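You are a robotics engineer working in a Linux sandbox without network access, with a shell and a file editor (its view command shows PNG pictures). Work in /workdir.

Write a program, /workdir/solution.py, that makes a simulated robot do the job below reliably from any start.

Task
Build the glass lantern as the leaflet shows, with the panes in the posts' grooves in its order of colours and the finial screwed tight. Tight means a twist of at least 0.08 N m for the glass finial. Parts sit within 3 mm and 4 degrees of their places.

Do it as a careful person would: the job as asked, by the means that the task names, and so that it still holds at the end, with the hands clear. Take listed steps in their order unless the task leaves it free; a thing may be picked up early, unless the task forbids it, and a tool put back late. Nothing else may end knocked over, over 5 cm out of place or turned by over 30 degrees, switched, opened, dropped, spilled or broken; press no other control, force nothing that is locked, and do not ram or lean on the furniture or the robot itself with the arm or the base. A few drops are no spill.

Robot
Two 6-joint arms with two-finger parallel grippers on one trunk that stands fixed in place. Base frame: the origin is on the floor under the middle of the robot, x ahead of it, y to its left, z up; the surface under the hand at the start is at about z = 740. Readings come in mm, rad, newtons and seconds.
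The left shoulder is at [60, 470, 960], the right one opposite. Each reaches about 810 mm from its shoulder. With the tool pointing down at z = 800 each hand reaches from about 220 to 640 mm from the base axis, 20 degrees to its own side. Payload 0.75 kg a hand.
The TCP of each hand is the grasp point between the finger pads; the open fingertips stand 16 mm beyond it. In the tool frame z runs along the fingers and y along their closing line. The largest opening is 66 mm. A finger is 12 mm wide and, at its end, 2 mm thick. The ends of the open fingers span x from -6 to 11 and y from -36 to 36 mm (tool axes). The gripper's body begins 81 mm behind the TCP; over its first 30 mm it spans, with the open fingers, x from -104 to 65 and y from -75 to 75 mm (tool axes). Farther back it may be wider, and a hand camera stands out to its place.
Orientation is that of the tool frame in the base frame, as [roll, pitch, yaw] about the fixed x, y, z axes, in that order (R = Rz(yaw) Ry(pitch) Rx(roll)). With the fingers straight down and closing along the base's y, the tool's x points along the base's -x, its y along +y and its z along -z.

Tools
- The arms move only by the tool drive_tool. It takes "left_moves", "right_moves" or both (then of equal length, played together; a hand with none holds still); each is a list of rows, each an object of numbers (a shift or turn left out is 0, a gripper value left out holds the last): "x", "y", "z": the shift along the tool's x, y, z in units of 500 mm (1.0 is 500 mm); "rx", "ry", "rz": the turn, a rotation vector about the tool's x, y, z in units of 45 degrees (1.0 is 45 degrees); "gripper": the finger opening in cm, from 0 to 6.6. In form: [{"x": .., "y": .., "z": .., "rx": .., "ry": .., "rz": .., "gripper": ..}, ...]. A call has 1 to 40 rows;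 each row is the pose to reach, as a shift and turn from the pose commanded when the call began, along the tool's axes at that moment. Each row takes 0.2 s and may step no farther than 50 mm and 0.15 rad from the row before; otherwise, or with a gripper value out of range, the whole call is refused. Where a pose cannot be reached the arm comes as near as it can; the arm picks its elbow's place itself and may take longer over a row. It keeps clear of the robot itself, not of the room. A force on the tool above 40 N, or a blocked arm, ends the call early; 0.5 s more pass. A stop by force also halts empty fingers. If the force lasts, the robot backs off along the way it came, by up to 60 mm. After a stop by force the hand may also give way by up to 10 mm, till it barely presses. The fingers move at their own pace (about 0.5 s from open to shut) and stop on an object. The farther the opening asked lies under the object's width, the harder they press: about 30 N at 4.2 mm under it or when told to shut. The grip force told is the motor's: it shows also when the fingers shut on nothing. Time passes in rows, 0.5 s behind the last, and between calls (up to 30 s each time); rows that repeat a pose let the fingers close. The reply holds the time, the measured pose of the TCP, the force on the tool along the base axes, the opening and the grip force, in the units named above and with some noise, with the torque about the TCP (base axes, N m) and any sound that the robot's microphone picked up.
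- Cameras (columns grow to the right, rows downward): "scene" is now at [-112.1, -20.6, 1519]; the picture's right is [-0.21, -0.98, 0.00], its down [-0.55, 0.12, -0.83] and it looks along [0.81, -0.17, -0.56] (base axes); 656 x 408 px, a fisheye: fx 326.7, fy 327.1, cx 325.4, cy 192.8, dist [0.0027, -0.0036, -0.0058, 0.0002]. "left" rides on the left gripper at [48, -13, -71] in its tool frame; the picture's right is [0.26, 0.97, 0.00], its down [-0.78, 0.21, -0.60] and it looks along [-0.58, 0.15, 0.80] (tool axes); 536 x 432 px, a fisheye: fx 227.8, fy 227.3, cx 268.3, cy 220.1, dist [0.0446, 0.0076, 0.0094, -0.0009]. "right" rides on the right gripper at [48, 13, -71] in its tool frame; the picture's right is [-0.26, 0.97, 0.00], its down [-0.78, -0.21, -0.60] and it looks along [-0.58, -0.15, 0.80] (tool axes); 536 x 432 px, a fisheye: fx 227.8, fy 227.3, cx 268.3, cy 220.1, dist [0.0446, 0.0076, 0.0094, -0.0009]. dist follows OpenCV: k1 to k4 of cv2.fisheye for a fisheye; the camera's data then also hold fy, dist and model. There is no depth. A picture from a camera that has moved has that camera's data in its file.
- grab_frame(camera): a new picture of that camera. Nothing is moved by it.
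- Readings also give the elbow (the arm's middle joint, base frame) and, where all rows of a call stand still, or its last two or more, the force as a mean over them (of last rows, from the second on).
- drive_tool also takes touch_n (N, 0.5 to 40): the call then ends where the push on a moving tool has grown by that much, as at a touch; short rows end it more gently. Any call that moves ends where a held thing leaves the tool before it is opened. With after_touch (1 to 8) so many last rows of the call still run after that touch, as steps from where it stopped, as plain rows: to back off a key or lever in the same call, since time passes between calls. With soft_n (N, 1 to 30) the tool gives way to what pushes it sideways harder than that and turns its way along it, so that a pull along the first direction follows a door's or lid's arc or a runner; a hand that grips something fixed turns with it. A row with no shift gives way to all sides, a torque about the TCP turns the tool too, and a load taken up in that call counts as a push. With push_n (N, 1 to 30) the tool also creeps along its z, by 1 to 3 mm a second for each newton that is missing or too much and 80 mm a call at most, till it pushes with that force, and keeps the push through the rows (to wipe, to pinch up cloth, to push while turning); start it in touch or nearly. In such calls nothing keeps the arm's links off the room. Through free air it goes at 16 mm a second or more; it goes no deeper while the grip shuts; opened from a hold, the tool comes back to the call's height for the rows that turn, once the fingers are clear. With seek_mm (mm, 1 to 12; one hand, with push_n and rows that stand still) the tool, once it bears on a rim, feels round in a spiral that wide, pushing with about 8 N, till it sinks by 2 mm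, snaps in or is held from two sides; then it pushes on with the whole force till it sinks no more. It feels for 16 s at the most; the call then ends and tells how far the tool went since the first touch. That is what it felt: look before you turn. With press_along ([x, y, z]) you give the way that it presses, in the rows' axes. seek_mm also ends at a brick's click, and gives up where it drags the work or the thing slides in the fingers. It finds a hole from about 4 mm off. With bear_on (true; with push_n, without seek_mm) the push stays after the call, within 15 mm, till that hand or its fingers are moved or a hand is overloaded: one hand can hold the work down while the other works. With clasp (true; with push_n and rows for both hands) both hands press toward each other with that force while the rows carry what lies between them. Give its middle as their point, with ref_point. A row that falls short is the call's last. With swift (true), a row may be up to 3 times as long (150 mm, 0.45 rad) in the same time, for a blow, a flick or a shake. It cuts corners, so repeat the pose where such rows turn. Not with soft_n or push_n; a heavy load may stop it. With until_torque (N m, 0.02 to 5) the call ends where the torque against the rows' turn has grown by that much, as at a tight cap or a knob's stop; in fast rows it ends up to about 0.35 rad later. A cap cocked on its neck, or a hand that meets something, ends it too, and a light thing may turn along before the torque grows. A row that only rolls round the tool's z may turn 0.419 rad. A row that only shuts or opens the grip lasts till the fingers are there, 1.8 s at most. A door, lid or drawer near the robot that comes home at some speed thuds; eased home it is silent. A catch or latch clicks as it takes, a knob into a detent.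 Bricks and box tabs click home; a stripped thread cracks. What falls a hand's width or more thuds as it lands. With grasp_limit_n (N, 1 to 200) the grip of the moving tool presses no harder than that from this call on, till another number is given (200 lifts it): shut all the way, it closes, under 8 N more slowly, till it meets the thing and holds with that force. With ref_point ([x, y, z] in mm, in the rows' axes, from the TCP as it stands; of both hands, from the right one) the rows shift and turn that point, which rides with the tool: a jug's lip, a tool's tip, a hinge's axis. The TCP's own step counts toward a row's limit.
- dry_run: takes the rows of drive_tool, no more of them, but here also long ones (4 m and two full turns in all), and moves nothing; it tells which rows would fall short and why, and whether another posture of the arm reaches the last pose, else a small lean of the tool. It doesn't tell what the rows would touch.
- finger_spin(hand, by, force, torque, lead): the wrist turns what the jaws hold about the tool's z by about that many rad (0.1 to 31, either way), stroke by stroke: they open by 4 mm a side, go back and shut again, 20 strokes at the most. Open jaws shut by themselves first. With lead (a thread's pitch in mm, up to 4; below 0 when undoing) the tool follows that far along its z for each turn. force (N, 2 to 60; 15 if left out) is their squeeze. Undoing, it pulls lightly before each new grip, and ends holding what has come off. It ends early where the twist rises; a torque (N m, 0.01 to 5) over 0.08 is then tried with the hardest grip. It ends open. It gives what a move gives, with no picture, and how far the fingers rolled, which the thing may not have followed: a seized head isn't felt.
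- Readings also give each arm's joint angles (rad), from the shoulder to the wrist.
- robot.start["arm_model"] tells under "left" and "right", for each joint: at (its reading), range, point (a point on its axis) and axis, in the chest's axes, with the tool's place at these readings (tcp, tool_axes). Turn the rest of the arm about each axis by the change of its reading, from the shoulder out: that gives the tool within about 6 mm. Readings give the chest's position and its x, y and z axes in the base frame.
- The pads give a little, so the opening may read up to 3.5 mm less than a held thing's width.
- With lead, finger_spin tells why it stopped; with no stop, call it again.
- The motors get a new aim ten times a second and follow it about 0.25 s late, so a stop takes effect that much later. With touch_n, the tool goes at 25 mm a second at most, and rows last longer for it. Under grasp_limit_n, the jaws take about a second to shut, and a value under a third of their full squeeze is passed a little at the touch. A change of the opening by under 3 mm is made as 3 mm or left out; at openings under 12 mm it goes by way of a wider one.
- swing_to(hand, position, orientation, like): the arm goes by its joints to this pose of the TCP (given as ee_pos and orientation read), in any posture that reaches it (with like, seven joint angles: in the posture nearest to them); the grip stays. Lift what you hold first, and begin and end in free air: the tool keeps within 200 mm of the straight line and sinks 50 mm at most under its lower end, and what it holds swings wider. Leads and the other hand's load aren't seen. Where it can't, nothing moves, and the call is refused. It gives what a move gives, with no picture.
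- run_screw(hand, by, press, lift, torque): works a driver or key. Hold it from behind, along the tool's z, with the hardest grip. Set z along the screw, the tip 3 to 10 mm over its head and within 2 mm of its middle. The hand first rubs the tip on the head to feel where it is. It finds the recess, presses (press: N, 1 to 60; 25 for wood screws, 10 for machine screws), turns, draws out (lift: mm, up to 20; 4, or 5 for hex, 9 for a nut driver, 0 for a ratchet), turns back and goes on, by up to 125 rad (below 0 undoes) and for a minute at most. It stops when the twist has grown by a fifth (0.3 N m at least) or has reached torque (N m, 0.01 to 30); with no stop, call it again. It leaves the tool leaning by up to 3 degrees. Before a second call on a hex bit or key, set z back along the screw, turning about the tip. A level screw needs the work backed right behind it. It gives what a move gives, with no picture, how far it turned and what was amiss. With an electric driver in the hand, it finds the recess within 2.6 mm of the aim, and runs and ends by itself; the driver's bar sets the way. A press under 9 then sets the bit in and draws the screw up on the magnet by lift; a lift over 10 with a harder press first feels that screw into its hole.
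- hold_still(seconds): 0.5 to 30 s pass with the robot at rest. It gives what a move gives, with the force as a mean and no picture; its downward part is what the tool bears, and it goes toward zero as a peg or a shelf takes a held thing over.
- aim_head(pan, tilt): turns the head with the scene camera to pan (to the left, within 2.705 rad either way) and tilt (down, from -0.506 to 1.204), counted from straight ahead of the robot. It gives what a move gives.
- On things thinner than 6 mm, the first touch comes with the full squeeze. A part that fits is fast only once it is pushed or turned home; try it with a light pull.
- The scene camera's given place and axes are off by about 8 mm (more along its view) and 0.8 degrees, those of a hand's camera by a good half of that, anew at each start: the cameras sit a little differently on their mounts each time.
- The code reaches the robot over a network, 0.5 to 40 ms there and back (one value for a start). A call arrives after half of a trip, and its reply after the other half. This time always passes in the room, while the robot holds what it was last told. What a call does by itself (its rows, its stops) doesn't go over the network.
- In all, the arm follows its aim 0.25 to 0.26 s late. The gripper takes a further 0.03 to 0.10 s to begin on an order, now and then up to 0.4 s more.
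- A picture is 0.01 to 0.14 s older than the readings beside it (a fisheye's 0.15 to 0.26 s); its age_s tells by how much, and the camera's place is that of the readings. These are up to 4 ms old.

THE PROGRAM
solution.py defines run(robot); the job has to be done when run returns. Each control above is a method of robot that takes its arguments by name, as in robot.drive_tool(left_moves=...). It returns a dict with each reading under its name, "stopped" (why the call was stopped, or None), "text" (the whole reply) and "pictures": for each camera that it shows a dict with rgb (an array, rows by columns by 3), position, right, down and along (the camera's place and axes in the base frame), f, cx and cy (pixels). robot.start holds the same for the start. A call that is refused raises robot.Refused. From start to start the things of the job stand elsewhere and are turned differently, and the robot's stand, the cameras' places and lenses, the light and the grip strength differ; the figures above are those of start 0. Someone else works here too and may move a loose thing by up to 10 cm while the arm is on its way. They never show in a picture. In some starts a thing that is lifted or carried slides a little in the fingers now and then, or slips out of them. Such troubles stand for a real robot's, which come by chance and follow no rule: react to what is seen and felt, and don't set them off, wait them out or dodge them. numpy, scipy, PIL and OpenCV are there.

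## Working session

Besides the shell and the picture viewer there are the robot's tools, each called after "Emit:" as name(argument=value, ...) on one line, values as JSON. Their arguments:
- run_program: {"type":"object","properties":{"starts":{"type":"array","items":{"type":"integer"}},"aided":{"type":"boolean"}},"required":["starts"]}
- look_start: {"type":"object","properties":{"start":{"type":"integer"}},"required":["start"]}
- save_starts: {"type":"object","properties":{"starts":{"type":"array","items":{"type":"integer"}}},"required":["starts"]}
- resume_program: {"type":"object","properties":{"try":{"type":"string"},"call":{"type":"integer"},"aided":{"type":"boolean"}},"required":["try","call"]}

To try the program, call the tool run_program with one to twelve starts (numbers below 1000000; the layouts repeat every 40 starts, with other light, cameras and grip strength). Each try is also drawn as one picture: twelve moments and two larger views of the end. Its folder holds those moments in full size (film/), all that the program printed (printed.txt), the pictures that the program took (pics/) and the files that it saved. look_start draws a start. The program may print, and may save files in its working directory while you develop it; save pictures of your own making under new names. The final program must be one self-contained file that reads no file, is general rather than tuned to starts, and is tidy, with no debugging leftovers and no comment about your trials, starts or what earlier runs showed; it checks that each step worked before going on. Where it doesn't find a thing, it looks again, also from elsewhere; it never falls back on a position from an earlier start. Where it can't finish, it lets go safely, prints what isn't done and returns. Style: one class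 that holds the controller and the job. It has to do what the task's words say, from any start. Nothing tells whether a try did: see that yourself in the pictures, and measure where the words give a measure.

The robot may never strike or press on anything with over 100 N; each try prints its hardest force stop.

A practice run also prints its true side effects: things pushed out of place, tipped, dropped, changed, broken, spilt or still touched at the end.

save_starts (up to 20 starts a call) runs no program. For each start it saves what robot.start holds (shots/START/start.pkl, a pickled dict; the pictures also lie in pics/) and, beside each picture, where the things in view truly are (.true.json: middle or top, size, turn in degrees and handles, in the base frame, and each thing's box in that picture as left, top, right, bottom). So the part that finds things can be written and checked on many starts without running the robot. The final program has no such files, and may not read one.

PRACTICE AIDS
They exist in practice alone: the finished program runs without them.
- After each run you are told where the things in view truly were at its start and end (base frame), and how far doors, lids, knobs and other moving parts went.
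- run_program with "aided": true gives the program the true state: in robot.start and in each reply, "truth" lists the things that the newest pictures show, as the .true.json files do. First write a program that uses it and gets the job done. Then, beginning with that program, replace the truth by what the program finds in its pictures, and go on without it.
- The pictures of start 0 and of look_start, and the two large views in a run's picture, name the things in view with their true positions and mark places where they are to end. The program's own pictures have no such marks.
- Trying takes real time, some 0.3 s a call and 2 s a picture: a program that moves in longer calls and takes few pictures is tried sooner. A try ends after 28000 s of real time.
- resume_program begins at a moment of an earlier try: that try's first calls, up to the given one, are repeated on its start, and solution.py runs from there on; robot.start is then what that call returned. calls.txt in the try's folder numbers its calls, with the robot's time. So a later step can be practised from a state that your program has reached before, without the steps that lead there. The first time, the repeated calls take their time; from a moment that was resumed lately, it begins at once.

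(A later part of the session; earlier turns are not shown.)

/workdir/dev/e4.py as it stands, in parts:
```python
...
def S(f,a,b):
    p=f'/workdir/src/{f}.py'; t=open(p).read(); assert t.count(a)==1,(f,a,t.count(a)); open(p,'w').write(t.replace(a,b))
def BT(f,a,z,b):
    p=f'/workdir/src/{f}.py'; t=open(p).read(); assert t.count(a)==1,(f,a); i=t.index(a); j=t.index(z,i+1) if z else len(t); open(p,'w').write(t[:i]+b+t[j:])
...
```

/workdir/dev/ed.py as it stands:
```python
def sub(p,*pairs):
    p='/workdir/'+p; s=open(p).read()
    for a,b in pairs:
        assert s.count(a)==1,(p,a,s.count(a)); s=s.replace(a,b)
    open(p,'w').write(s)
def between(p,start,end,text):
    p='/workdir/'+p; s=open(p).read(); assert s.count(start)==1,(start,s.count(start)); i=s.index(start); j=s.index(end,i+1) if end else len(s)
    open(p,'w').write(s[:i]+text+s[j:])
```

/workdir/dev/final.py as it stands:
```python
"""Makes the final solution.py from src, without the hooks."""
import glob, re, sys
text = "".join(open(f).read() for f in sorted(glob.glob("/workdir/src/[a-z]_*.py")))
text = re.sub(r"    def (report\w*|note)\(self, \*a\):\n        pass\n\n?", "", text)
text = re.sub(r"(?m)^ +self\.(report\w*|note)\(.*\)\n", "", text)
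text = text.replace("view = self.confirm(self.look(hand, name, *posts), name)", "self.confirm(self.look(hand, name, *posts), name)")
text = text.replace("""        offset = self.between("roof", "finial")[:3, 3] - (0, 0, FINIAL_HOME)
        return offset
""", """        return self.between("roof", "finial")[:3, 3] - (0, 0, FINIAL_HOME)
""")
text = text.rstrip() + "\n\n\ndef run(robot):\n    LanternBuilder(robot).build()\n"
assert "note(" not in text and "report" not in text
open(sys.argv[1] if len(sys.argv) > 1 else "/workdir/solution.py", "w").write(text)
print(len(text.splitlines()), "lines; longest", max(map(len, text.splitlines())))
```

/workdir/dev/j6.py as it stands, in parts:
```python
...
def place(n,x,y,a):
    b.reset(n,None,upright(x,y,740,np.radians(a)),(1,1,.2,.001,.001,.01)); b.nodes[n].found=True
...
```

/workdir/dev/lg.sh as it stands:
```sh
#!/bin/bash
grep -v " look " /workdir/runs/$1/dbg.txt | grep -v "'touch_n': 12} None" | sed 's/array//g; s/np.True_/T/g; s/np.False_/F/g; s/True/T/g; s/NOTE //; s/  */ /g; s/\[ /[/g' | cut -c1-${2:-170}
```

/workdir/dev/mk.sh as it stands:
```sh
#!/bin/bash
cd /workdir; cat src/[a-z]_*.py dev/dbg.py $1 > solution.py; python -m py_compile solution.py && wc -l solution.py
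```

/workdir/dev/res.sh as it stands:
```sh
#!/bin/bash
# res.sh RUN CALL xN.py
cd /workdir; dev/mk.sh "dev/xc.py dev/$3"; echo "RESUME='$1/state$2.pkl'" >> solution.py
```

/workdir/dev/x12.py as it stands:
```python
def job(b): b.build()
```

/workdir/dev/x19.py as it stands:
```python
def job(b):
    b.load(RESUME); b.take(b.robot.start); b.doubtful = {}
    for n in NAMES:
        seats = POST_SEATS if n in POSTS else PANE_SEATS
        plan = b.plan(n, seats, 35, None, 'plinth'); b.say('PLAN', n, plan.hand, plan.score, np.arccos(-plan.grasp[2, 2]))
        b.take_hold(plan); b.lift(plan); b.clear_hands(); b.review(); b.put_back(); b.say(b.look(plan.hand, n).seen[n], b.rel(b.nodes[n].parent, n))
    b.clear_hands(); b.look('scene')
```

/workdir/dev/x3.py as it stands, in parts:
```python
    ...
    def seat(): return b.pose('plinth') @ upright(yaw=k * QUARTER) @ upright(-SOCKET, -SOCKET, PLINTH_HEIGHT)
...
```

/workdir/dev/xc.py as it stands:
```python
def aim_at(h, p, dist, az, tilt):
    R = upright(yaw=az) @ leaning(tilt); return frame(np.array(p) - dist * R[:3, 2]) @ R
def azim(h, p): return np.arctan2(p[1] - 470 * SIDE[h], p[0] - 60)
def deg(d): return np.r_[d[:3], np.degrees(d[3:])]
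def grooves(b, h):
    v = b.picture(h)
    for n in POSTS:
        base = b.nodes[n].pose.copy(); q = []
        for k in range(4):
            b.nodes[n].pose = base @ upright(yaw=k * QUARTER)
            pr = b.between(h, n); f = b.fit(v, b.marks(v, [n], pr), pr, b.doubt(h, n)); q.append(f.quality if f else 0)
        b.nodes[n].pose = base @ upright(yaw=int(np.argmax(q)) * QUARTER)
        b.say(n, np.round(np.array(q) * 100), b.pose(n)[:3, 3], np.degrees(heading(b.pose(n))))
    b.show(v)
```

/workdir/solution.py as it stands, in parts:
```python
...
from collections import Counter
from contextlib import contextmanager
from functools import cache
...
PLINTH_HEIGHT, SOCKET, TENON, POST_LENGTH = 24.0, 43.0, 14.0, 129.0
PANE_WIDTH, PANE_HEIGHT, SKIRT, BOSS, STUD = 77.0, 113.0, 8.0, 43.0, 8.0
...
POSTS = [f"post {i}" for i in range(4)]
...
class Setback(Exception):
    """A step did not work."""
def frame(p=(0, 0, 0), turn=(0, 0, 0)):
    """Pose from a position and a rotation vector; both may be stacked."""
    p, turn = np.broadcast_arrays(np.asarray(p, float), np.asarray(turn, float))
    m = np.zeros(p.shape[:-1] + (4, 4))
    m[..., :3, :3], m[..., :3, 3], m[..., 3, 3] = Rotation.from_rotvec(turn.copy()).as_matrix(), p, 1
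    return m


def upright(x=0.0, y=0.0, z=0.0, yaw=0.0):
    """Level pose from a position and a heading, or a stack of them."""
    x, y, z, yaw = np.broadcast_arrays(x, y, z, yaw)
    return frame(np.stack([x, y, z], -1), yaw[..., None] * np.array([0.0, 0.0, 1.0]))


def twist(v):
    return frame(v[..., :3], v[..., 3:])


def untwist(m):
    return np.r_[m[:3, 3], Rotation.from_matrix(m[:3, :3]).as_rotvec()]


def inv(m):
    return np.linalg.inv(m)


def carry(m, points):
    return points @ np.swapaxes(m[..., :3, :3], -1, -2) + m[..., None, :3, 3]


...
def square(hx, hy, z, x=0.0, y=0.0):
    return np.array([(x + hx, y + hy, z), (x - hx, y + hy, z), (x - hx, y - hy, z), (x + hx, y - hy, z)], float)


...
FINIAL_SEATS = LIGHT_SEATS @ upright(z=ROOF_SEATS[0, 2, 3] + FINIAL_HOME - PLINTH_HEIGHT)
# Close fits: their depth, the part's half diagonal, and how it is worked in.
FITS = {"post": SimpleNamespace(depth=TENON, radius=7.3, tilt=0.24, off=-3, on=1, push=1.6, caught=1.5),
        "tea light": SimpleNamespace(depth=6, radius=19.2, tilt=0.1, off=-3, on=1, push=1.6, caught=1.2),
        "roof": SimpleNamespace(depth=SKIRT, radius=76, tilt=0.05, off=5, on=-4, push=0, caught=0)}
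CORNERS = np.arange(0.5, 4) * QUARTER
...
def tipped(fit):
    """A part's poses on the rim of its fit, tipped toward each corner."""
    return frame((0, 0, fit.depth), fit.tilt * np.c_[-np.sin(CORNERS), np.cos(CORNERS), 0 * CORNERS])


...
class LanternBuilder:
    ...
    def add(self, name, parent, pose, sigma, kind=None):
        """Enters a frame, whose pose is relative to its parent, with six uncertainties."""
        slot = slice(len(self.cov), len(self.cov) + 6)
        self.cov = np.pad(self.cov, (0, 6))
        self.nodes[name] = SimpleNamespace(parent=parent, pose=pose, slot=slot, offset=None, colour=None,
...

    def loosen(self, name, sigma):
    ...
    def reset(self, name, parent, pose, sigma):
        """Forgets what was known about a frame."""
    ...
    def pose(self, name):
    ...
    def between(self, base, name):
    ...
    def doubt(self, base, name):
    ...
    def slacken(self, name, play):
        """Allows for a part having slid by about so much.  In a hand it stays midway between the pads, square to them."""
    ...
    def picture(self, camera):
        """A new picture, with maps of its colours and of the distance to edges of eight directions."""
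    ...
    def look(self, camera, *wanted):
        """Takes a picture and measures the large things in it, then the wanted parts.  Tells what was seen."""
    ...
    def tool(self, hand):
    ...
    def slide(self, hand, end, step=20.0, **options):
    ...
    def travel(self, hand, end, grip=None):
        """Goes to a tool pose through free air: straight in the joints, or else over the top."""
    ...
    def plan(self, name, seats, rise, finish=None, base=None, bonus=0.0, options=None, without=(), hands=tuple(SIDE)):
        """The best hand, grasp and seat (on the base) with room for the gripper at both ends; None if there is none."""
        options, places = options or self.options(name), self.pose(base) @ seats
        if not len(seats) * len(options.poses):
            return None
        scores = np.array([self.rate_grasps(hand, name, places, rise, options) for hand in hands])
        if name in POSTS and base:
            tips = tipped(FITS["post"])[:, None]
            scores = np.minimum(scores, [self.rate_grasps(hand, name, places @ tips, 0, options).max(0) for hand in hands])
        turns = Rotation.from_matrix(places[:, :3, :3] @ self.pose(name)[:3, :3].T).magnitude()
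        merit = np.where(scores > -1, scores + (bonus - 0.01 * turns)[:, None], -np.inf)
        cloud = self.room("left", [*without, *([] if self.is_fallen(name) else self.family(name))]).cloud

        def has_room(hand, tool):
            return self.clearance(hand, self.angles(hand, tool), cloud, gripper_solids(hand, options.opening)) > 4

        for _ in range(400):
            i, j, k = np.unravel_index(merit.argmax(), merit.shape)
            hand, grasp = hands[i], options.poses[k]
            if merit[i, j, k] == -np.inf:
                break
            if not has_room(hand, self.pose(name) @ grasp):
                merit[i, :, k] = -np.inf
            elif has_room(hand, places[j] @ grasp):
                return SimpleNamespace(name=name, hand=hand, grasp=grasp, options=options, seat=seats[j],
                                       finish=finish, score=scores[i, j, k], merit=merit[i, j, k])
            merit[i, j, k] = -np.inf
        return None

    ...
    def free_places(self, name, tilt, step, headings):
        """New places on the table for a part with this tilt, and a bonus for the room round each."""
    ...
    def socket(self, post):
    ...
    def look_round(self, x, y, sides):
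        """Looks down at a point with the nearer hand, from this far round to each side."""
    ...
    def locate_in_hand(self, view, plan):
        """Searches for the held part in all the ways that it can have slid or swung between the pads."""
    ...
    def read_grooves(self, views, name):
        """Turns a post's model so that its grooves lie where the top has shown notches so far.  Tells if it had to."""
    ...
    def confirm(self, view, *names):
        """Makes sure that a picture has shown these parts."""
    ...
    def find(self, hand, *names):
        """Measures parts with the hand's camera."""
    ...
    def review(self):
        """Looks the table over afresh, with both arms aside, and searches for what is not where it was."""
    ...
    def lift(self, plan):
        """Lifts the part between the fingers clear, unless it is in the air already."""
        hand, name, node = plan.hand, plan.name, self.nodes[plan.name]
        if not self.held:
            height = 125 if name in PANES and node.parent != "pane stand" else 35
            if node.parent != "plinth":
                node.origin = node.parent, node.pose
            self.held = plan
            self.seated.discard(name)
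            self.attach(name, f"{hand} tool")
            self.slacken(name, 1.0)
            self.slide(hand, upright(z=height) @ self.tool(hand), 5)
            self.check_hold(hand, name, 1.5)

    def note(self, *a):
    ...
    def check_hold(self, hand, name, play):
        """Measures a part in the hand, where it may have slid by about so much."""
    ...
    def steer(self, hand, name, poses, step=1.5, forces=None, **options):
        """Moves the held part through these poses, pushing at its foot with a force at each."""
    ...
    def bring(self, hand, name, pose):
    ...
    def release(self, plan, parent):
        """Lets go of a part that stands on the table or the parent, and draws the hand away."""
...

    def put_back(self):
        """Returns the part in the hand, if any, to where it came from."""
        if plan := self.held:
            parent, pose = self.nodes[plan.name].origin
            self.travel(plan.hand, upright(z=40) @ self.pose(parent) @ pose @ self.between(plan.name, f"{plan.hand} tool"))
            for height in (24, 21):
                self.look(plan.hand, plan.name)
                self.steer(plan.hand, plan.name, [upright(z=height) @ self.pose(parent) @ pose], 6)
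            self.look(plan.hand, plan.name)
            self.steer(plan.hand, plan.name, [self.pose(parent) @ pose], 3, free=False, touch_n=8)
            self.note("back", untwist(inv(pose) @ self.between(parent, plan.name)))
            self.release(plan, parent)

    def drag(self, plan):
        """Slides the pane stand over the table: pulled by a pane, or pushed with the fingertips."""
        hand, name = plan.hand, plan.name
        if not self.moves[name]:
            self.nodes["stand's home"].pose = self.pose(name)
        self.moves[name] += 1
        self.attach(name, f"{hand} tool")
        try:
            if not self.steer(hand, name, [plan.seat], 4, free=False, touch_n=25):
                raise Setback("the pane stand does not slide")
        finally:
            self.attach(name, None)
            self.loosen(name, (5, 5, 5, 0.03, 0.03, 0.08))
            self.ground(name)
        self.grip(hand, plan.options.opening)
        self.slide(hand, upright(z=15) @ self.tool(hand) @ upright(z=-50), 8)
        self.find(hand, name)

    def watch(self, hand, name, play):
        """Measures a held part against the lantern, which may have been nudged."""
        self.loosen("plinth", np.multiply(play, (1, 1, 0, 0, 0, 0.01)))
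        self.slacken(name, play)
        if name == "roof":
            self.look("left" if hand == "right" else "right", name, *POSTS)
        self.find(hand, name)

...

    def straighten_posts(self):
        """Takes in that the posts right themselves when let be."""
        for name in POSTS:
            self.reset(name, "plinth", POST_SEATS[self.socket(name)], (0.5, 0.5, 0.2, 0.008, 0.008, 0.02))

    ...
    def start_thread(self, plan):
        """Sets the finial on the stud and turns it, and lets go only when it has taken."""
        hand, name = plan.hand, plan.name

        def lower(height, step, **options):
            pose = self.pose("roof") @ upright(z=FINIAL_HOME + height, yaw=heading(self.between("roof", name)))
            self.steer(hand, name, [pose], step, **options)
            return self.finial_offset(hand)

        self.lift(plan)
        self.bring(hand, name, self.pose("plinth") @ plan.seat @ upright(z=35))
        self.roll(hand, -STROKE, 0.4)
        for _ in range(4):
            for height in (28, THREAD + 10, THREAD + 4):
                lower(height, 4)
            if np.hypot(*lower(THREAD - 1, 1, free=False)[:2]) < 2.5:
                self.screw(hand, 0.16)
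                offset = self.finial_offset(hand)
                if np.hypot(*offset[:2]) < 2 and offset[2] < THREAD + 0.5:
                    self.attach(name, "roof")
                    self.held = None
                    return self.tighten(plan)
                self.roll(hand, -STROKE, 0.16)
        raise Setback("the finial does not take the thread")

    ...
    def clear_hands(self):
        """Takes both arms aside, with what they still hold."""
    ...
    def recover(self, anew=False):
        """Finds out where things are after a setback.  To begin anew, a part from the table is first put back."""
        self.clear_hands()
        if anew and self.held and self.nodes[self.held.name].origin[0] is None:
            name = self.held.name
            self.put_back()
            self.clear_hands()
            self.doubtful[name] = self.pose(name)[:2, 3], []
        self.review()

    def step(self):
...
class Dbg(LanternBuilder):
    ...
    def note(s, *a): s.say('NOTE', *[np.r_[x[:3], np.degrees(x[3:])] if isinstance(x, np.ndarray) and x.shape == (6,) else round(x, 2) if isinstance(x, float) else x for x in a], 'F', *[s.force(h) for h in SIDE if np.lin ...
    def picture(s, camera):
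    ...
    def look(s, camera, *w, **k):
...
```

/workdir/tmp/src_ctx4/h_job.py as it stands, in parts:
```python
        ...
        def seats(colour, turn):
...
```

```bash
cd /workdir/dev; python - <<'EOF'
from e4 import *
S(A,'from contextlib import contextmanager','from contextlib import contextmanager, suppress')
S(A,'''        "tea light": SimpleNamespace(depth=6,''','''        "pane": SimpleNamespace(depth=20, radius=28.6, tilt=0.12, off=-4, on=1, push=1.6, caught=1.5),
        "tea light": SimpleNamespace(depth=6,''')
S(A,'''# Close fits: their depth, the part's half diagonal, and how it is worked in.''','''# Close fits (for a pane, its stand): their depth, the part's half diagonal, and how it is worked in.''')
S(E,'''options=options, seat=seats[j],
''','''options=options, base=base, seat=seats[j],
''')
BT(G,'    def put_back(self):','    def drag(self','''    def put_back(self):
        """Returns the part in the hand, if any, to where it came from."""
        if self.held:
            plan = SimpleNamespace(**vars(self.held))
            hand, name = plan.hand, plan.name
            plan.base, plan.seat = self.nodes[name].origin
            with suppress(Setback):
                self.bring(hand, name, upright(z=40) @ self.place(plan))
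                if plan.base:
                    self.work_in(plan)
            self.steer(hand, name, [self.place(plan)], 3, free=False, touch_n=8)
            self.note("back", self.miss(plan))
            self.release(plan, plan.base)

''')
BT(G,'    def watch(self, hand, name, play):','    def straighten_posts','''    def place(self, plan):
        return self.pose(plan.base) @ plan.seat

    def miss(self, plan):
        """How far a part is from its seat: shift and turn."""
        return untwist(inv(self.place(plan)) @ self.pose(plan.name))

    def watch(self, plan, play):
        """Measures a held part against what it goes into, which may have been nudged."""
        self.loosen(plan.base, np.multiply(play, (1, 1, 0, 0, 0, 0.01)))
        self.slacken(plan.name, play)
        if plan.name == "roof":
            self.look("left" if plan.hand == "right" else "right", plan.name, *POSTS)
        self.find(plan.hand, plan.name)

    def easiest(self, plan, poses, rank):
        """Which of these poses about the seat is the easiest for the hand; with a rank, the next one if it is in reach."""
        tools = self.place(plan) @ poses @ self.between(plan.name, f"{plan.hand} tool")
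        ease, reach = self.ease(plan.hand, tools), self.reach(plan.hand, tools)
        self.note("ease", ease * 10, reach * 10)
        order = np.lexsort((-reach, -ease))
        if reach[order[0]] < -0.12:
            raise Setback(f"the hand cannot bring the {plan.name} to its seat")
        return order[rank if ease[order[rank]] > 0 else 0]

    def dock(self, plan, fit, corner, off):
        """Sets the held part in a close fit, starting this far off its middle.  Tells whether it went in.

        It is tipped so that one corner dips first, and that corner is stroked against the wall
        of the fit, a little lower each time, until the rest drops in too."""
        hand, name = plan.hand, plan.name
        way, down = np.array([np.cos(corner), np.sin(corner), 0]), np.array([0, 0, -1.0])

        def at(aside, dip, share=1.0):
            turn = share * fit.tilt * np.cross((0, 0, 1), way)
            height = fit.depth + share * fit.tilt * fit.radius - dip
            return self.place(plan) @ frame(aside * way + (0, 0, height), turn)

        for dip in (-9, -3):
            self.steer(hand, name, [at(off, dip)], 8)
            self.watch(plan, 0.1)
        self.note("dock", name, untwist(inv(at(off, -3)) @ self.pose(name)))
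        push = fit.push * self.place(plan)[:3, :3] @ way
        strokes = [stroke for dip in (1.0, 2.2, 3.4, 4.6) for stroke in ((at(off, dip), 0 * push), (at(fit.on, dip), push))]
        poses, forces = zip(*strokes, (at(fit.on / 2, 6), push + down))
        self.steer(hand, name, poses, 2.0, forces, free=False)
        self.note("swept", self.miss(plan))
        self.watch(plan, 1.0)
        miss = self.miss(plan)
        self.note("seen", miss)
        if miss[2] > fit.depth - fit.caught or np.hypot(*miss[:2]) > 5:
            return False
        poses = [at(0, min(fit.depth, 6), 0), at(0, fit.depth, 0)]
        self.steer(hand, name, poses, 2.0, [0.5 * down, 2.5 * down], free=False)
        self.note("home", self.miss(plan))
        return self.miss(plan)[2] < 3

    def work_in(self, plan):
        """Docks the held part.  After a miss it is measured afresh and tried from farther off."""
        hand, name, fit = plan.hand, plan.name, FITS[self.nodes[plan.name].kind]
        for attempt in range(6):
            if self.dock(plan, fit, CORNERS[self.easiest(plan, tipped(fit), attempt % 2)], fit.off * (1.7 if attempt else 1)):
                return
            self.slide(hand, upright(z=fit.depth + 8) @ self.tool(hand), 4)
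            self.locate_in_hand(self.picture(hand), plan)
            self.check_hold(hand, name, 0.7)
        raise Setback(f"the {name} does not go in")

    def thread(self, plan, side):
        """Feeds the held pane into the grooves of two posts and down.  Tells whether it went in.

        The posts rock in their sockets.  One lower corner goes down between them and finds the first
        groove by a sideways wiggle; that post is pushed out till the other corner can follow."""
        hand, name, top, half = plan.hand, plan.name, POST_LENGTH - TENON, PANE_WIDTH / 2
        posts = [n for n in POSTS if abs((inv(plan.seat) @ self.nodes[n].pose)[1, 3]) < SOCKET]

        def go(*stops, step=1.5, **options):
            """Moves the leading corner through stops (out, aside, dip, lean); tells how far the posts are spread."""
            self.steer(hand, name, [self.place(plan) @ frame((side * out, aside, top - dip), (0, side * lean, 0))
                                    @ upright(-side * half) for out, aside, dip, lean in stops], step, **options)
            self.slacken(name, (0.5, 0.3, 0.5, 0.25, 0.8, 0.25))
            for post in posts:
                self.loosen(post, (0.2, 0.2, 0, 0.015, 0.015, 0.015))
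            view = self.confirm(self.look(hand, name, *posts), name)
            tops = np.array([(inv(plan.seat) @ self.nodes[n].pose @ upright(z=POST_LENGTH))[0, 3] for n in posts])
            self.note("go", stops[-1], self.miss(plan), tops, [view.seen[n] for n in (name, *posts)])
            return np.ptp(tops) - 2 * SOCKET

        go((28, 0, -8, 0.2), step=8)
        go((28, 0, 8, 0.2), step=4)
        go((35, 0, 8, 0.2), (36, 3, 8, 0.2), (37, -3, 8, 0.2), (37, 3, 8, 0.2), (38, 0, 8, 0.2), (44, 0, 8, 0.17))
        go((45, 0, 9, 0), (half, 0, 11, 0))
        for reach in (3, 4, 5):
            if go((half, reach, 13, 0), (half, -reach, 15, 0), (half, reach, 17, 0), (half, 0, 20, 0)) < 3.3:
                break
        for dip in (24, 40, 65):
            if go((half, 0, dip, 0), step=4, touch_n=12) > 6:
                return False
            depth = top - carry(twist(self.miss(plan)), square(half, 0, 0))[:, 2].max()
            if depth < dip - 9:
                # It stands on a post, so it sits that much higher in the hand than it seemed.
                self.nodes[name].pose = self.nodes[name].pose @ upright(z=np.clip(depth, 0, 12))
                return False
        self.steer(hand, name, self.place(plan) @ upright(z=(7, 0)), 3, [(0, 0, 0), (0, 0, -2.0)], free=False, touch_n=12)
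        self.note("home", self.miss(plan))
        return self.miss(plan)[2] < 15

    def settle(self, plan):
        """Lets go of a part in its seat and checks it there, again from farther back if in doubt."""
        hand, name = plan.hand, plan.name
        self.release(plan, "plinth")
        if not self.look(hand, name).seen[name] or self.miss(plan)[2] > 3:
            self.slacken(name, (1, 1, 4, 1, 1, 1))
            self.slide(hand, upright(z=15) @ self.tool(hand) @ upright(z=-45))
            self.find(hand, name)
        miss = self.miss(plan)
        self.note("seated", name, miss)
        if miss[2] > 3 or np.hypot(*miss[:2]) > 4 or np.hypot(*miss[3:5]) > 0.06:
            raise Setback(f"the {name} is not in its seat")
        self.seated.add(name)
        self.reset(name, "plinth", plan.seat, (0.7, 0.7, 0.3, 0.015, 0.015, 0.02))
        if name in POSTS:
            self.moves[name, self.socket(name)] += 1
            if not self.nodes[name].notches.any():
                self.read_grooves(self.look_round(*self.pose(name)[:2, 3], (-0.7, 0, 0.7)), name)

    def insert(self, plan):
        """Sets the tea light, a post or the roof in its seat."""
        self.lift(plan)
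        self.bring(plan.hand, plan.name, self.place(plan) @ upright(z=FITS[self.nodes[plan.name].kind].depth + 25))
        self.work_in(plan)
        self.settle(plan)

    def glaze(self, plan):
        """Sets a pane between two posts."""
        hand, name, above, sides = plan.hand, plan.name, upright(z=POST_LENGTH - TENON + 25), np.array([1, -1])
        self.lift(plan)
        self.bring(hand, name, self.place(plan) @ above)
        for attempt in range(4):
            self.straighten_posts()
            if self.thread(plan, sides[self.easiest(plan, frame((0, 0, 125), np.outer(sides, (0, 0.2, 0))), attempt % 2)]):
                self.straighten_posts()
                return self.settle(plan)
            self.steer(hand, name, [self.place(plan) @ above], 6)
            self.check_hold(hand, name, 0.7)
        raise Setback(f"the {self.nodes[name].colour} pane does not go in")

''')
S(G,'self.bring(hand, name, self.pose("plinth") @ plan.seat @ upright(z=35))','self.bring(hand, name, self.place(plan) @ upright(z=35))')
S(H,'''        """Finds out where things are after a setback.  To begin anew, a part from the table is first put back."""
        self.clear_hands()
        if anew and self.held and self.nodes[self.held.name].origin[0] is None:
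            name = self.held.name
            self.put_back()
            self.clear_hands()
            self.doubtful[name] = self.pose(name)[:2, 3], []
        self.review()
''','''        """Finds out where things are after a setback.  To begin anew, the part in the hand is then put back."""
        self.clear_hands()
        self.review()
        if anew and self.held:
            name = self.held.name
            self.put_back()
            self.doubtful[name] = self.pose(name)[:2, 3], []
            self.recover()
''')
EOF
cd ..; grep -n "self.miss(\|self.watch(" src/*.py | wc -l; dev/res.sh 042_start1498 81 x19.py; echo "NAMES=POSTS[:3]+PANES[:3]" >> solution.py
```

```text
13
2018 solution.py
```

Emit:
resume_program(try="042_start1498", call=81)

```text
start 1498: the program ran to its end; ended at 456 s after 187 calls; force stops 0; side effects: none; picture: runs/047_start1498/film.png
truly, at the start (base frame, mm): lantern plinth middle [484.0, 50.0, 755.0], turned -92.0 degrees; grooved corner post middle [529.0, 334.0, 812.0], turned -109.0 degrees; grooved corner post middle [511.0, 282.0, 812.0], turned -109.0 degrees; grooved corner post middle [493.0, 229.0, 812.0], turned -19.0 degrees; grooved corner post middle [476.0, 177.0, 812.0], turned 161.0 degrees; teal lantern pane middle [685.0, -182.0, 802.0], turned -96.0 degrees; yellow lantern pane middle [605.0, -173.0, 802.0], turned -96.0 degrees; red lantern pane middle [669.0, -293.0, 802.0], turned -96.0 degrees; blue lantern pane middle [593.0, -285.0, 802.0], turned -96.0 degrees; battery tea light middle [434.0, -290.0, 759.0], turned 55.0 degrees; lantern roof middle [638.0, 48.0, 765.0], turned 82.0 degrees; glass finial middle [379.0, -29.0, 754.0], turned -109.0 degrees; post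 stand middle [502.0, 256.0, 751.0], turned -109.0 degrees; pane stand middle [637.0, -233.0, 753.0], turned -96.0 degrees
truly, at the end (base frame, mm): lantern plinth middle [411.0, -76.0, 755.0], turned -89.0 degrees; grooved corner post middle [528.0, 334.0, 812.0], turned -110.0 degrees; grooved corner post middle [509.0, 282.0, 812.0], turned -110.0 degrees; grooved corner post middle [491.0, 232.0, 812.0], turned -21.0 degrees; grooved corner post middle [473.0, 179.0, 812.0], turned 162.0 degrees; teal lantern pane middle [629.0, -337.0, 802.0], turned -94.0 degrees; yellow lantern pane middle [552.0, -333.0, 802.0], turned -94.0 degrees; red lantern pane middle [618.0, -450.0, 802.0], turned -94.0 degrees; blue lantern pane middle [540.0, -446.0, 802.0], turned -95.0 degrees; battery tea light middle [411.0, -76.0, 783.0], turned 47.0 degrees; lantern roof middle [638.0, 48.0, 765.0], turned 82.0 degrees; glass finial middle [375.0, -404.0, 754.0], turned -87.0 degrees; post stand middle [500.0, 257.0, 751.0], turned -109.0 degrees
```

```bash
cd /workdir; dev/lg.sh 047_start1498 140 | grep -v "pick\|width\|DUMP\|dock\|swept\|jump\|grooves\|REPLY" | sed 's/ F \[.*//'
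```

```text
[81 148s] PLAN post 0 left 0.4495061240295519 0.6000000000000005
[99 180s] ease [5.5 5.3 5.5 5.5] [10.2 5.3 6.3 10. ]
[106 192s] seen [1.2 0.3 7.7 -10.5 9.9 -0.1]
[107 198s] home [1.1 0.8 0.2 0.2 -0.2 0.3]
[108 199s] back [1. 0.8 0.1 0.2 -0.3 0.1]
[111 202s] T [-83.1 1.3 7.8 0.2 0.3 91.1]
[111 202s] PLAN post 1 left 0.49553807584835285 0.3000000000000005
[128 229s] ease [5.5 4.3 5.5 5.5] [8.4 4.3 7. 7.6]
[135 241s] seen [3. 0.8 12.7 -9.6 9.6 0.1]
[138 244s] ease [5.5 3.6 5.5 5.5] [8.7 3.6 6.4 7.9]
[145 262s] seen [-0.5 0.7 9.9 11.4 9.3 1.3]
[146 267s] home [-0.7 1.1 1.8 -0.1 0.1 0.3]
[147 268s] back [0.2 1.3 1.8 0. -0.1 0.1]
[150 271s] T [-26.7 0.4 8.2 -0. -0.4 -89.8]
[150 271s] PLAN post 2 left 0.5125000000000001 0.4500000000000011
[167 297s] ease [5.5 5.4 5.5 5.5] [5.7 5.4 10.2 10.1]
[173 308s] seen [-1.2 -0.1 9.3 10.3 -9.8 -0.1]
[174 313s] home [-0.3 -0.2 -0.2 0.1 -0. 0.1]
[175 314s] back [-0.1 -0.3 -0.2 0. -0. 0.1]
[178 317s] T [26.9 0.4 7.6 -0.5 -0.1 179.2]
[178 317s] PLAN pane 0 right 0.55 0.1500000000000003
[196 346s] ease [5.5 5.5 5.5 5.5] [8.7 9.5 7.1 6.3]
[202 356s] seen [-1.5 0.6 17.3 -5.2 -5. 0.2]
[203 361s] home [-0.3 1.2 -0.7 -0.1 0.2 0.1]
[204 362s] back [-0.4 1.3 -0.5 0. 0.2 0.2]
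[207 365s] T [55.4 40.7 5. 2.9 -0.3 0.2]
[207 365s] PLAN pane 1 right 0.55 0.1500000000000003
[224 385s] ease [5.5 5.5 5.5 5.5] [10. 10.2 7.9 7.7]
[230 397s] seen [0.5 0.2 17.7 -5.1 -4.9 0.4]
[231 401s] home [-0.2 0.3 -1.3 0.1 0.2 -0.1]
[232 402s] back [-0.2 0.8 -1. 0.1 0.2 -0.1]
[235 406s] T [-57.3 40.5 4.9 -0.1 -0.3 -0.6]
[235 406s] PLAN pane 2 right 0.4353645620211076 0.3000000000000005
[252 427s] ease [5.5 5.5 2.6 2.4] [6.3 6.4 2.6 2.4]
[259 439s] seen [-1.3 0.1 17.9 -5.3 -5. 0.3]
[260 444s] home [-0.2 1.1 -1.2 0.2 0.2 0.2]
[261 446s] back [0.6 -0.8 1.1 -0.1 -0.1 0.2]
[264 449s] T [-54.5 -40. 5.3 -2.8 -0.4 0.3]
```

```bash
cd /workdir/dev; python - <<'EOF'
from e4 import *
BT(G,'    def put_back(self):','    def drag(self','''    def put_back(self):
        """Returns the part in the hand, if any, to where it came from, or else to a free place in reach."""
        if not self.held:
            return
        plan = SimpleNamespace(**vars(self.held))
        hand, name, grasp = plan.hand, plan.name, self.between(plan.name, f"{plan.hand} tool")
        plan.base, plan.seat = self.nodes[name].origin
        if self.reach(hand, self.place(plan) @ grasp) < -0.1:
            places, _ = self.free_places(name, 0, 25, 12)
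            plan.base, plan.seat = None, places[self.reach(hand, places @ grasp).argmax()]
        self.travel(hand, upright(z=40) @ self.place(plan) @ grasp)
        self.look(hand, name)
        if plan.base:
            with suppress(Setback):
                self.work_in(plan)
        self.steer(hand, name, [self.place(plan)], 3, free=False, touch_n=8)
        self.note("back", self.miss(plan))
        self.release(plan, plan.base)

''')
S(G,'''            if node.parent != "plinth":
''','''            if node.parent != "plinth" or name in self.seated:
''')
EOF
cd ..; python dev/final.py; cp solution.py tmp/final_048.py; python -m pyflakes solution.py 2>&1 | head; dev/mk.sh "dev/xc.py dev/x12.py"
```

```text
1912 lines; longest 126
python3.13: No module named pyflakes
2017 solution.py
```

Emit:
run_program(starts=[498,519,513,516])

```text
start 498: the program ran to its end; ended at 874 s after 504 calls; force stops 0; side effects: none; picture: runs/048_start498/film.png
truly, at the start (base frame, mm): lantern plinth middle [484.0, 50.0, 755.0], turned -92.0 degrees; grooved corner post middle [529.0, 334.0, 812.0], turned -109.0 degrees; grooved corner post middle [511.0, 282.0, 812.0], turned -109.0 degrees; grooved corner post middle [493.0, 229.0, 812.0], turned -19.0 degrees; grooved corner post middle [476.0, 177.0, 812.0], turned 161.0 degrees; teal lantern pane middle [685.0, -182.0, 802.0], turned -96.0 degrees; yellow lantern pane middle [605.0, -173.0, 802.0], turned -96.0 degrees; red lantern pane middle [669.0, -293.0, 802.0], turned -96.0 degrees; blue lantern pane middle [593.0, -285.0, 802.0], turned -96.0 degrees; battery tea light middle [434.0, -290.0, 759.0], turned 55.0 degrees; lantern roof middle [638.0, 48.0, 765.0], turned 82.0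 degrees; glass finial middle [379.0, -29.0, 754.0], turned -109.0 degrees; post stand middle [502.0, 256.0, 751.0], turned -109.0 degrees; pane stand middle [637.0, -233.0, 753.0], turned -96.0 degrees
truly, at the end (base frame, mm): lantern plinth middle [404.0, -66.0, 755.0], turned -91.0 degrees; grooved corner post middle [362.0, -22.0, 814.0], turned -92.0 degrees; grooved corner post middle [446.0, -110.0, 814.0], turned 88.0 degrees; grooved corner post middle [360.0, -108.0, 814.0], turned -2.0 degrees; yellow lantern pane middle [361.0, -66.0, 820.0], turned -92.0 degrees; red lantern pane middle [403.0, -109.0, 820.0], turned 179.0 degrees; lantern roof middle [404.0, -66.0, 896.0], turned 88.0 degrees; glass finial middle [404.0, -66.0, 929.0], turned 122.0 degrees; post stand middle [500.0, 256.0, 751.0], turned -109.0 degrees
Setback: stopped in row 5 (left hand): the held thing left the tool; the commanded pose is now the measured one
The lantern is built.

start 519: the program ran to its end; ended at 917 s after 525 calls; force stops 0; side effects: none; picture: runs/048_start519/film.png
truly, at the start (base frame, mm): lantern plinth middle [376.0, -60.0, 755.0], turned -95.0 degrees; grooved corner post middle [556.0, 195.0, 812.0], turned -68.0 degrees; grooved corner post middle [577.0, 144.0, 812.0], turned -68.0 degrees; grooved corner post middle [598.0, 93.0, 812.0], turned 22.0 degrees; grooved corner post middle [619.0, 42.0, 812.0], turned -158.0 degrees; teal lantern pane middle [582.0, -164.0, 802.0], turned -90.0 degrees; yellow lantern pane middle [502.0, -164.0, 802.0], turned -90.0 degrees; red lantern pane middle [578.0, -276.0, 802.0], turned -90.0 degrees; blue lantern pane middle [502.0, -276.0, 802.0], turned -90.0 degrees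; battery tea light middle [402.0, -190.0, 759.0], turned 64.0 degrees; lantern roof middle [424.0, 236.0, 765.0], turned 13.0 degrees; glass finial middle [671.0, -79.0, 754.0], turned -158.0 degrees; pane stand middle [540.0, -220.0, 753.0], turned -90.0 degrees
truly, at the end (base frame, mm): lantern plinth middle [358.0, -62.0, 755.0], turned -101.0 degrees; grooved corner post middle [408.0, -28.0, 814.0], turned 168.0 degrees; grooved corner post middle [308.0, -96.0, 814.0], turned -11.0 degrees; grooved corner post middle [392.0, -112.0, 814.0], turned 79.0 degrees; grooved corner post middle [324.0, -12.0, 814.0], turned -102.0 degrees; yellow lantern pane middle [316.0, -53.0, 820.0], turned -102.0 degrees; red lantern pane middle [349.0, -104.0, 820.0], turned -12.0 degrees; lantern roof middle [358.0, -62.0, 896.0], turned 78.0 degrees; glass finial middle [358.0, -62.0, 929.0], turned -28.0 degrees
Setback: the grooves of post 3 face another way
The lantern is built.

start 513: the program ran to its end; ended at 772 s after 458 calls; force stops 0; side effects: none; picture: runs/048_start513/film.png
truly, at the start (base frame, mm): lantern plinth middle [407.0, 50.0, 755.0], turned -168.0 degrees; grooved corner post middle [627.0, 292.0, 812.0], turned -92.0 degrees; grooved corner post middle [626.0, 237.0, 812.0], turned -92.0 degrees; grooved corner post middle [625.0, 182.0, 812.0], turned -2.0 degrees; grooved corner post middle [623.0, 127.0, 812.0], turned 178.0 degrees; teal lantern pane middle [582.0, -114.0, 802.0], turned -90.0 degrees; yellow lantern pane middle [502.0, -114.0, 802.0], turned -90.0 degrees; red lantern pane middle [578.0, -226.0, 802.0], turned -90.0 degrees; blue lantern pane middle [502.0, -226.0, 802.0], turned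 -90.0 degrees; battery tea light middle [390.0, -188.0, 759.0], turned 150.0 degrees; lantern roof middle [441.0, 277.0, 765.0], turned 33.0 degrees; glass finial middle [517.0, -12.0, 754.0], turned -91.0 degrees; pane stand middle [540.0, -170.0, 753.0], turned -90.0 degrees; post stand middle [625.0, 210.0, 751.0], turned -92.0 degrees
truly, at the end (base frame, mm): lantern plinth middle [357.0, -47.0, 755.0], turned 179.0 degrees; grooved corner post middle [315.0, -3.0, 815.0], turned -93.0 degrees; grooved corner post middle [401.0, -5.0, 815.0], turned 177.0 degrees; grooved corner post middle [313.0, -88.0, 814.0], turned -3.0 degrees; grooved corner post middle [399.0, -91.0, 814.0], turned 87.0 degrees; teal lantern pane middle [359.0, -4.0, 820.0], turned 178.0 degrees; yellow lantern pane middle [314.0, -45.0, 820.0], turned -92.0 degrees; red lantern pane middle [355.0, -90.0, 820.0], turned 178.0 degrees; lantern roof middle [357.0, -47.0, 896.0], turned 87.0 degrees; glass finial middle [357.0, -47.0, 929.0], turned 162.0 degrees
The lantern is built.

start 516: the program ran to its end; ended at 698 s after 410 calls; force stops 0; side effects: none; picture: runs/048_start516/film.png
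truly, at the start (base frame, mm): lantern plinth middle [322.0, 35.0, 755.0], turned -87.0 degrees; grooved corner post middle [522.0, 373.0, 812.0], turned -78.0 degrees; grooved corner post middle [533.0, 319.0, 812.0], turned -78.0 degrees; grooved corner post middle [544.0, 265.0, 812.0], turned 12.0 degrees; grooved corner post middle [555.0, 212.0, 812.0], turned -168.0 degrees; teal lantern pane middle [415.0, -128.0, 802.0], turned -50.0 degrees; yellow lantern pane middle [353.0, -179.0, 802.0], turned -50.0 degrees; red lantern pane middle [484.0, -216.0, 802.0], turned -50.0 degrees; blue lantern pane middle [425.0, -265.0, 802.0], turned -50.0 degrees; battery tea light middle [447.0, 30.0, 759.0], turned 127.0 degrees; lantern roof middle [348.0, 218.0, 765.0], turned 6.0 degrees; glass finial middle [269.0, -79.0, 754.0], turned -98.0 degrees; pane stand middle [419.0, -198.0, 753.0], turned -50.0 degrees; post stand middle [538.0, 292.0, 751.0], turned -78.0 degrees; lantern leaflet middle [781.0, 55.0, 873.0], turned -105.0 degrees
truly, at the end (base frame, mm): lantern plinth middle [316.0, 26.0, 755.0], turned -70.0 degrees; grooved corner post middle [261.0, 52.0, 814.0], turned -72.0 degrees; grooved corner post middle [289.0, -29.0, 814.0], turned 19.0 degrees; grooved corner post middle [370.0, 0.0, 814.0], turned 109.0 degrees; yellow lantern pane middle [275.0, 11.0, 820.0], turned -71.0 degrees; red lantern pane middle [329.0, -15.0, 820.0], turned 19.0 degrees; lantern roof middle [315.0, 26.0, 896.0], turned 18.0 degrees; glass finial middle [315.0, 26.0, 929.0], turned 21.0 degrees; pane stand middle [417.0, -199.0, 753.0], turned -50.0 degrees; post stand middle [536.0, 293.0, 751.0], turned -78.0 degrees
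The lantern is built.
```

```bash
cd /workdir; for r in 498 519 513 516; do echo "== $r"; dev/lg.sh 048_start$r 120 | grep -a "PLAN post\|SETBACK\|DROP\|search" | sed 's/ F \[.*//; s/ F$//; s/insert //' | tr '\n' ';'; echo;  dev/lg.sh 048_start$r 200 | grep -a "^[^ ]* [^ ]* \(dock\|seen\)" | awk '/dock/{n=$4" "$5} /seen/{printf "%s: %s %s %s; ", n,$4,$5,$6}' | sed 's/\[//g'; echo; dev/lg.sh 048_start$r | grep -ac "go (28, 0, -8"; dev/lg.sh 048_start$r | grep -a "jump pane [0-9]" | sed 's/ F \[.*//'; done; dev/lg.sh 048_start498 200 | grep -a "ease" | sed 's/ F \[.*//' | tr '\n' ';'
```

```text
== 498
[4 9s] search plinth (497,41,740) 1.73;[4 9s] search roof (655,39,740) 1.54;[4 9s] search pane stand (659,-246,740) 1.63;[4 9s] search post stand (512,247,740) 1.36;[13 29s] search tea light (441,-295,740) 1.51 (760,158,740) 0.98 (748,196,740) 0.91 (764,19,740) 0.83;[13 29s] search finial (388,-36,740) 1.67 (565,74,740) 0.88 (237,-333,740) 0.65 (560,35,740) 0.92;[50 86s] SETBACK stopped in row 5 (left hand): the held thing left the tool; the commanded pose is now the measured one ;[51 87s] DROP plinth [409.1 -74.4 771.7];[57 96s] search plinth (440,-31,740) 1.79;[108 178s] PLAN post 2 left 0.54 0.3 [-43. 43. 10.];[131 225s] PLAN post 1 left 0.16 0.45 [-43. -43. 10.];[152 263s] PLAN post 2 right 0.51 0.0 [43. -43. 10.];[178 313s] PLAN post 0 left 0.43 0.6 [43. 43. 10.];[201 358s] PLAN post 3 left 0.54 0.3 [-43. 43. 10.];
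tea light: 0.3 -0.2 2.7; post 2: 0.5 -0.3 10.4; post 1: 0.6 -1.6 8.7; post 2: 0.8 -0.6 8.7; post 0: 0.8 1. 8.9; post 3: 1.1 -0.6 8.9; roof -0.: 1.4 -1.7 9.1; roof -2.7: -1.1 -2.2 3.9; 
4
[272 472s] jump pane 2 [2. 0.8 -3.4 0.5 -1. 0.2] 0.85 0.97 0.8 0.87
[301 519s] jump pane 0 [-0.3 -0.6 -10.6 -0.3 -0.4 -0. ] 0.91 1.06 0.83 0.91
== 519
[4 7s] search plinth (382,-63,740) 1.76;[4 7s] search roof (431,234,740) 1.52;[4 7s] search pane stand (549,-224,740) 1.66;[4 7s] search post stand (594,117,740) 1.50;[13 27s] search tea light (410,-189,740) 1.66 (752,-269,740) 0.83 (755,-8,740) 0.92 (748,-231,740) 0.78;[13 27s] search finial (678,-80,740) 1.41 (701,-105,740) 0.70 (390,-161,740) 0.76 (230,-423,740) 0.71;[65 111s] PLAN post 2 left 0.3 0.6 [-43. -43. 10.];[102 189s] PLAN post 2 right 0.55 0.15 [43. -43. 10.];[124 232s] PLAN post 0 left 0.45 0.6 [43. 43. 10.];[151 277s] PLAN post 1 left 0.5 0.45 [-43. 43. 10.];[183 337s] PLAN post 3 left 0.11 0.9 [-43. -43. 10.];[185 340s] SETBACK the grooves of post 3 face another way;[191 348s] PLAN post 1 right 0.55 0.15 [-43. -43. 10.];[215 390s] PLAN post 3 left 0.1 0.9 [-43. 43. 10.];
tea light: 0.9 0.4 2.5; post 2: 6. 0.8 14.5; post 2: 0.3 -0.8 10.9; post 2: 0.7 0.7 9.3; post 0: -0.5 0.4 9.8; post 1: -1.3 6.5 12.3; post 1: 0.3 0.7 10.7; post 1: 0.3 -0.3 10.1; post 3: -1.1 0.4 9.5; roof 0.1: -0.2 -1.8 6.9; 
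4
== 513
[4 8s] search plinth (421,39,740) 1.74;[4 8s] search roof (173,179,740) 1.14;[6 12s] search roof (456,270,740) 1.57;[6 12s] search pane stand (550,-181,740) 1.66;[6 12s] search post stand (635,204,740) 1.48;[16 35s] search tea light (398,-197,740) 1.63 (702,55,740) 0.97 (722,-207,740) 0.97 (719,-67,740) 0.84;[16 35s] search finial (526,-17,740) 1.70 (760,-119,740) 1.05 (732,96,740) 0.99 (208,571,740) 0.63;[89 148s] PLAN post 3 left 0.53 0.3 [-43. 43. 10.];[116 195s] PLAN post 1 left 0.14 0.68 [-43. -43. 10.];[142 236s] PLAN post 0 left 0.37 0.75 [43. -43. 10.];[169 279s] PLAN post 2 left 0.51 0.45 [43. 43. 10.];
tea light: 0.4 1.3 2.6; post 3: -0.5 0.5 10.1; post 1: 0.9 0.4 12.3; post 0: 0.3 0.5 11.5; post 2: -7.9 -9. 18.6; post 2: -1.2 -0.3 10.1; roof -0.4: -0.8 -2. 4.4; 
4
== 516
[4 9s] search plinth (314,27,740) 1.74;[4 9s] search roof (337,211,740) 1.58;[4 9s] search pane stand (412,-207,740) 1.46;[4 9s] search post stand (528,287,740) 1.56;[13 26s] search tea light (447,25,740) 1.53 (712,140,740) 0.87 (634,-114,740) 0.84 (718,182,740) 0.90;[13 26s] search finial (264,-86,740) 1.69 (749,173,740) 0.89 (699,-29,740) 0.78 (719,-0,740) 0.75;[71 113s] PLAN post 3 left 0.54 0.3 [43. -43. 10.];[98 154s] PLAN post 0 left 0.55 0.15 [43. 43. 10.];[121 193s] PLAN post 1 left 0.55 0.15 [-43. 43. 10.];[152 251s] PLAN post 2 left 0.55 0.15 [-43. -43. 10.];
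tea light: 1. -0.2 2.8; post 3: -1.3 0.5 9.3; post 0: 0.1 0.4 9.5; post 1: -0.3 3.2 14.1; post 1: -0. -0.5 10.1; post 2: 0.6 -1. 9.2; roof 2.: -0.7 -2.1 7.8; 
4
[98 161s] ease [5.5 5.5 5.5 5.5] [6.5 7.5 8.8 7.8];[120 201s] ease [-1.4 5.5 5.5 4.9] [-1.4 6.8 6.4 4.9];[142 243s] ease [3.9 5.5 -1.4 -1.4] [3.9 6.1 -1.4 -1.4];[168 293s] ease [5.5 5.5 5.5 -1.5] [5.9 9.7 5.6 -1.5];[190 333s] ease [5.5 -1.4 5.5 5.5] [5.6 -1.4 5.7 5.5];[214 374s] ease [-1.4 5.5 5.5 5. ] [-1.4 6.7 6.5 5. ];[239 420s] ease [3.2 5.5] [3.2 8.3];[272 472s] ease [5.5 5.5] [5.6 9.5];[303 523s] ease [3.1 5.5] [3.1 8.8];[339 577s] ease [2.2 5.5] [2.2 7. ];[371 637s] ease [5.5 5.5 5.5 5.5] [6.9 7.3 6.6 6.2];[384 653s] ease [5.5 5.5 5.5 5.5] [6.9 7.2 6.6 6.2];
```

```bash
cd /workdir; cat > dev/j9.sh <<'EOF'
#!/bin/bash
# first-try dock misses by kind
for d in "$@"; do dev/lg.sh $(basename $d) 200 | awk '/ PLAN /{first=1; n=$4} / seen /{if(first){t[n]++; first=0; pend=n}} / home /{if(pend){pend=""}} / dock /{if(pend){m[pend]++; pend=""}} END{for(k in t) print k,t[k],m[k]+0}'; done | awk '{t[$1]+=$2; m[$1]+=$3} END{for(k in t) printf "%s %d/%d; ",k,m[k],t[k]; print ""}'
EOF
chmod +x dev/j9.sh; dev/j9.sh runs/037* runs/042*; dev/j9.sh runs/048*; f() { grep -a "^\[\($2\) " runs/$1/dbg.txt | sed 's/array//g; s/NOTE //; s/  */ /g; s/\[ /[/g; s/, \(pane stand\|roof\|post stand\) [^,]*//g' | cut -c1-130; echo; }; f 048_start513 "18[0-9]\|19[0-2]"; f 048_start519 "7[6-9]\|8[0-5]\|16[1-9]\|17[01]"; f 048_start516 "13[0-9]\|14[01]"
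```

```text
finial 1/2; roof 2/14; tea 1/14; post 17/62; 
roof 1/4; tea 0/4; post 4/19; 
[180 292s] width 17.2 33.6 F [0.1 -0.4 0.1]
[182 294s] look 75 left post stand 280 q0.96 c0.91 s26, post 2 265 q0.83 c0.69 s2
[184 298s] look 76 left plinth 242 q0.91 c0.58 s3, post 2 280 q0.65 c0.78 s2
[184 298s] ease [5.5 0.7 5.5 4.9] [6.3 0.7 7.1 4.9] F [-0.4 -0.2 0.3]
[186 300s] jump post 2 [0.1 -0.7 0.4 -1.8 -0.5 1.2] 0.88 1.0 0.65 0.8 F [0.2 0. 0.4]
[186 300s] look 77 left plinth 240 q0.90 c0.67 s0, post 2 281 q0.82 c0.80 s2
[188 302s] jump post 2 [-0.2 1.3 -1.9 1.4 0. 0.3] 0.89 0.93 0.66 0.7 F [3.1 -3. -1.4]
[188 302s] look 78 left plinth 250 q0.91 c0.77 s1, post 2 257 q0.66 c0.83 s0
[188 302s] dock post 2 [1.8 2.2 -7. 1.8 0.2 -0.2] F [3.1 -3. -1.4]
[190 313s] swept [-8.6 -4.1 11.6 10. -9.4 0.5] F [0.8 -0.3 5.8]
[191 313s] jump post 2 [1.1 -3.8 7.1 0.5 -0.2 -0. ] 0.95 1.03 0.73 0.79 F [0.8 -0.3 5.8]
[191 313s] look 79 left plinth 229 q0.87 c0.70 s1, post 2 269 q0.79 c0.85 s1
[191 313s] seen [-7.9 -9. 18.6 10.6 -9.4 -0.7] F [0.8 -0.3 5.8]

[76 130s] look 31 left plinth 91 q0.92 c0.82 s1, post 2 219 q0.62 c0.67 s2
[76 130s] pick post 2 [-0.2 0.2 0.8 0. 0.2 0. ] F [-3.1 2.4 0.1]
[77 132s] width 17.2 33.4 F [-4.2 1.1 1. ]
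[79 134s] look 32 left plinth 96 q0.91 c0.81 s0, post 2 281 q0.75 c0.60 s2
[81 138s] look 33 left plinth 126 q0.94 c0.57 s3, post 2 324 q0.83 c0.74 s4
[81 138s] ease [5.5 3.7 5.5 -0.4] [6.8 3.7 6. -0.4] F [0. 0.2 1.2]
[83 140s] look 34 left plinth 145 q0.93 c0.61 s2, post 2 336 q0.78 c0.68 s1
[85 142s] look 35 left plinth 159 q0.94 c0.58 s1, post 2 330 q0.79 c0.64 s1
[85 142s] dock post 2 [-2. 0.4 -2.3 0.4 0.2 0. ] F [-1.7 2.4 0.4]
[162 291s] look 67 left plinth 241 q0.90 c0.69 s1, post 1 200 q0.74 c0.81 s1
[162 291s] ease [4.3 5.5 4.3 5.5] [4.3 8.5 4.3 8.3] F [0.9 0.5 -0.1]
[164 293s] jump post 1 [0.1 -0.2 -0.7 -0.2 0.5 -1. ] 0.94 0.98 0.7 0.75 F [-2.4 2. -0.2]
[164 293s] look 68 left plinth 245 q0.92 c0.60 s1, post 1 206 q0.75 c0.80 s1
[166 294s] look 69 left plinth 247 q0.93 c0.59 s3, post 1 202 q0.75 c0.81 s0
[166 294s] dock post 1 [-0.5 0.1 -1.7 -0.2 0.1 0. ] F [2.2 -2.6 -1. ]
[168 305s] swept [0.4 5.7 14.6 -9.4 -10.5 0.5] F [1. -1.4 8.5]
[169 305s] look 70 left plinth 245 q0.90 c0.59 s0, post 1 199 q0.62 c0.88 s12
[169 305s] seen [-1.3 6.5 12.3 -8.7 -10. 1.1] F [1. -1.4 8.5]

[130 205s] look 54 left roof 359 q0.69 c0.92 s1, post 1 199 q0.87 c0.88 s0
[132 210s] look 55 left plinth 206 q0.87 c0.84 s0, post 1 198 q0.88 c0.93 s1
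[132 210s] ease [5.5 5.5 5.5 5.5] [7.6 8.3 7.2 8. ] F [0.6 0.1 0.5]
[134 212s] look 56 left plinth 217 q0.92 c0.85 s1, post 1 196 q0.87 c0.85 s1
[136 214s] look 57 left plinth 214 q0.92 c0.84 s0, post 1 197 q0.87 c0.85 s0
[136 214s] dock post 1 [-0.1 -0.5 0.1 -0.1 -0.3 -0.2] F [0. -0.2 0.9]
[137 221s] swept [0.7 4.2 13.9 -9.6 -10.3 0.4] F [0.5 0.4 10.3]
[138 221s] jump pane stand [-0.4 1.5 0.2 -0. -0. -1.1] 0.74 0.82 0.53 0.62 F [0.5 0.4 10.3]
[138 221s] look 58 left plinth 208 q0.91 c0.71 s0, post 1 187 q0.77 c0.87 s4
[138 221s] seen [-0.3 3.2 14.1 -10.1 -9.6 0.6] F [0.5 0.4 10.3]
[141 224s] look 60 left plinth 203 q0.88 c0.84 s10, post 1 196 q0.83 c0.87 s2
[141 224s] ease [5.5 5.5 5.5 5.5] [7.8 7.8 6.9 8.2] F [-1.1 0.5 -1.9]
```

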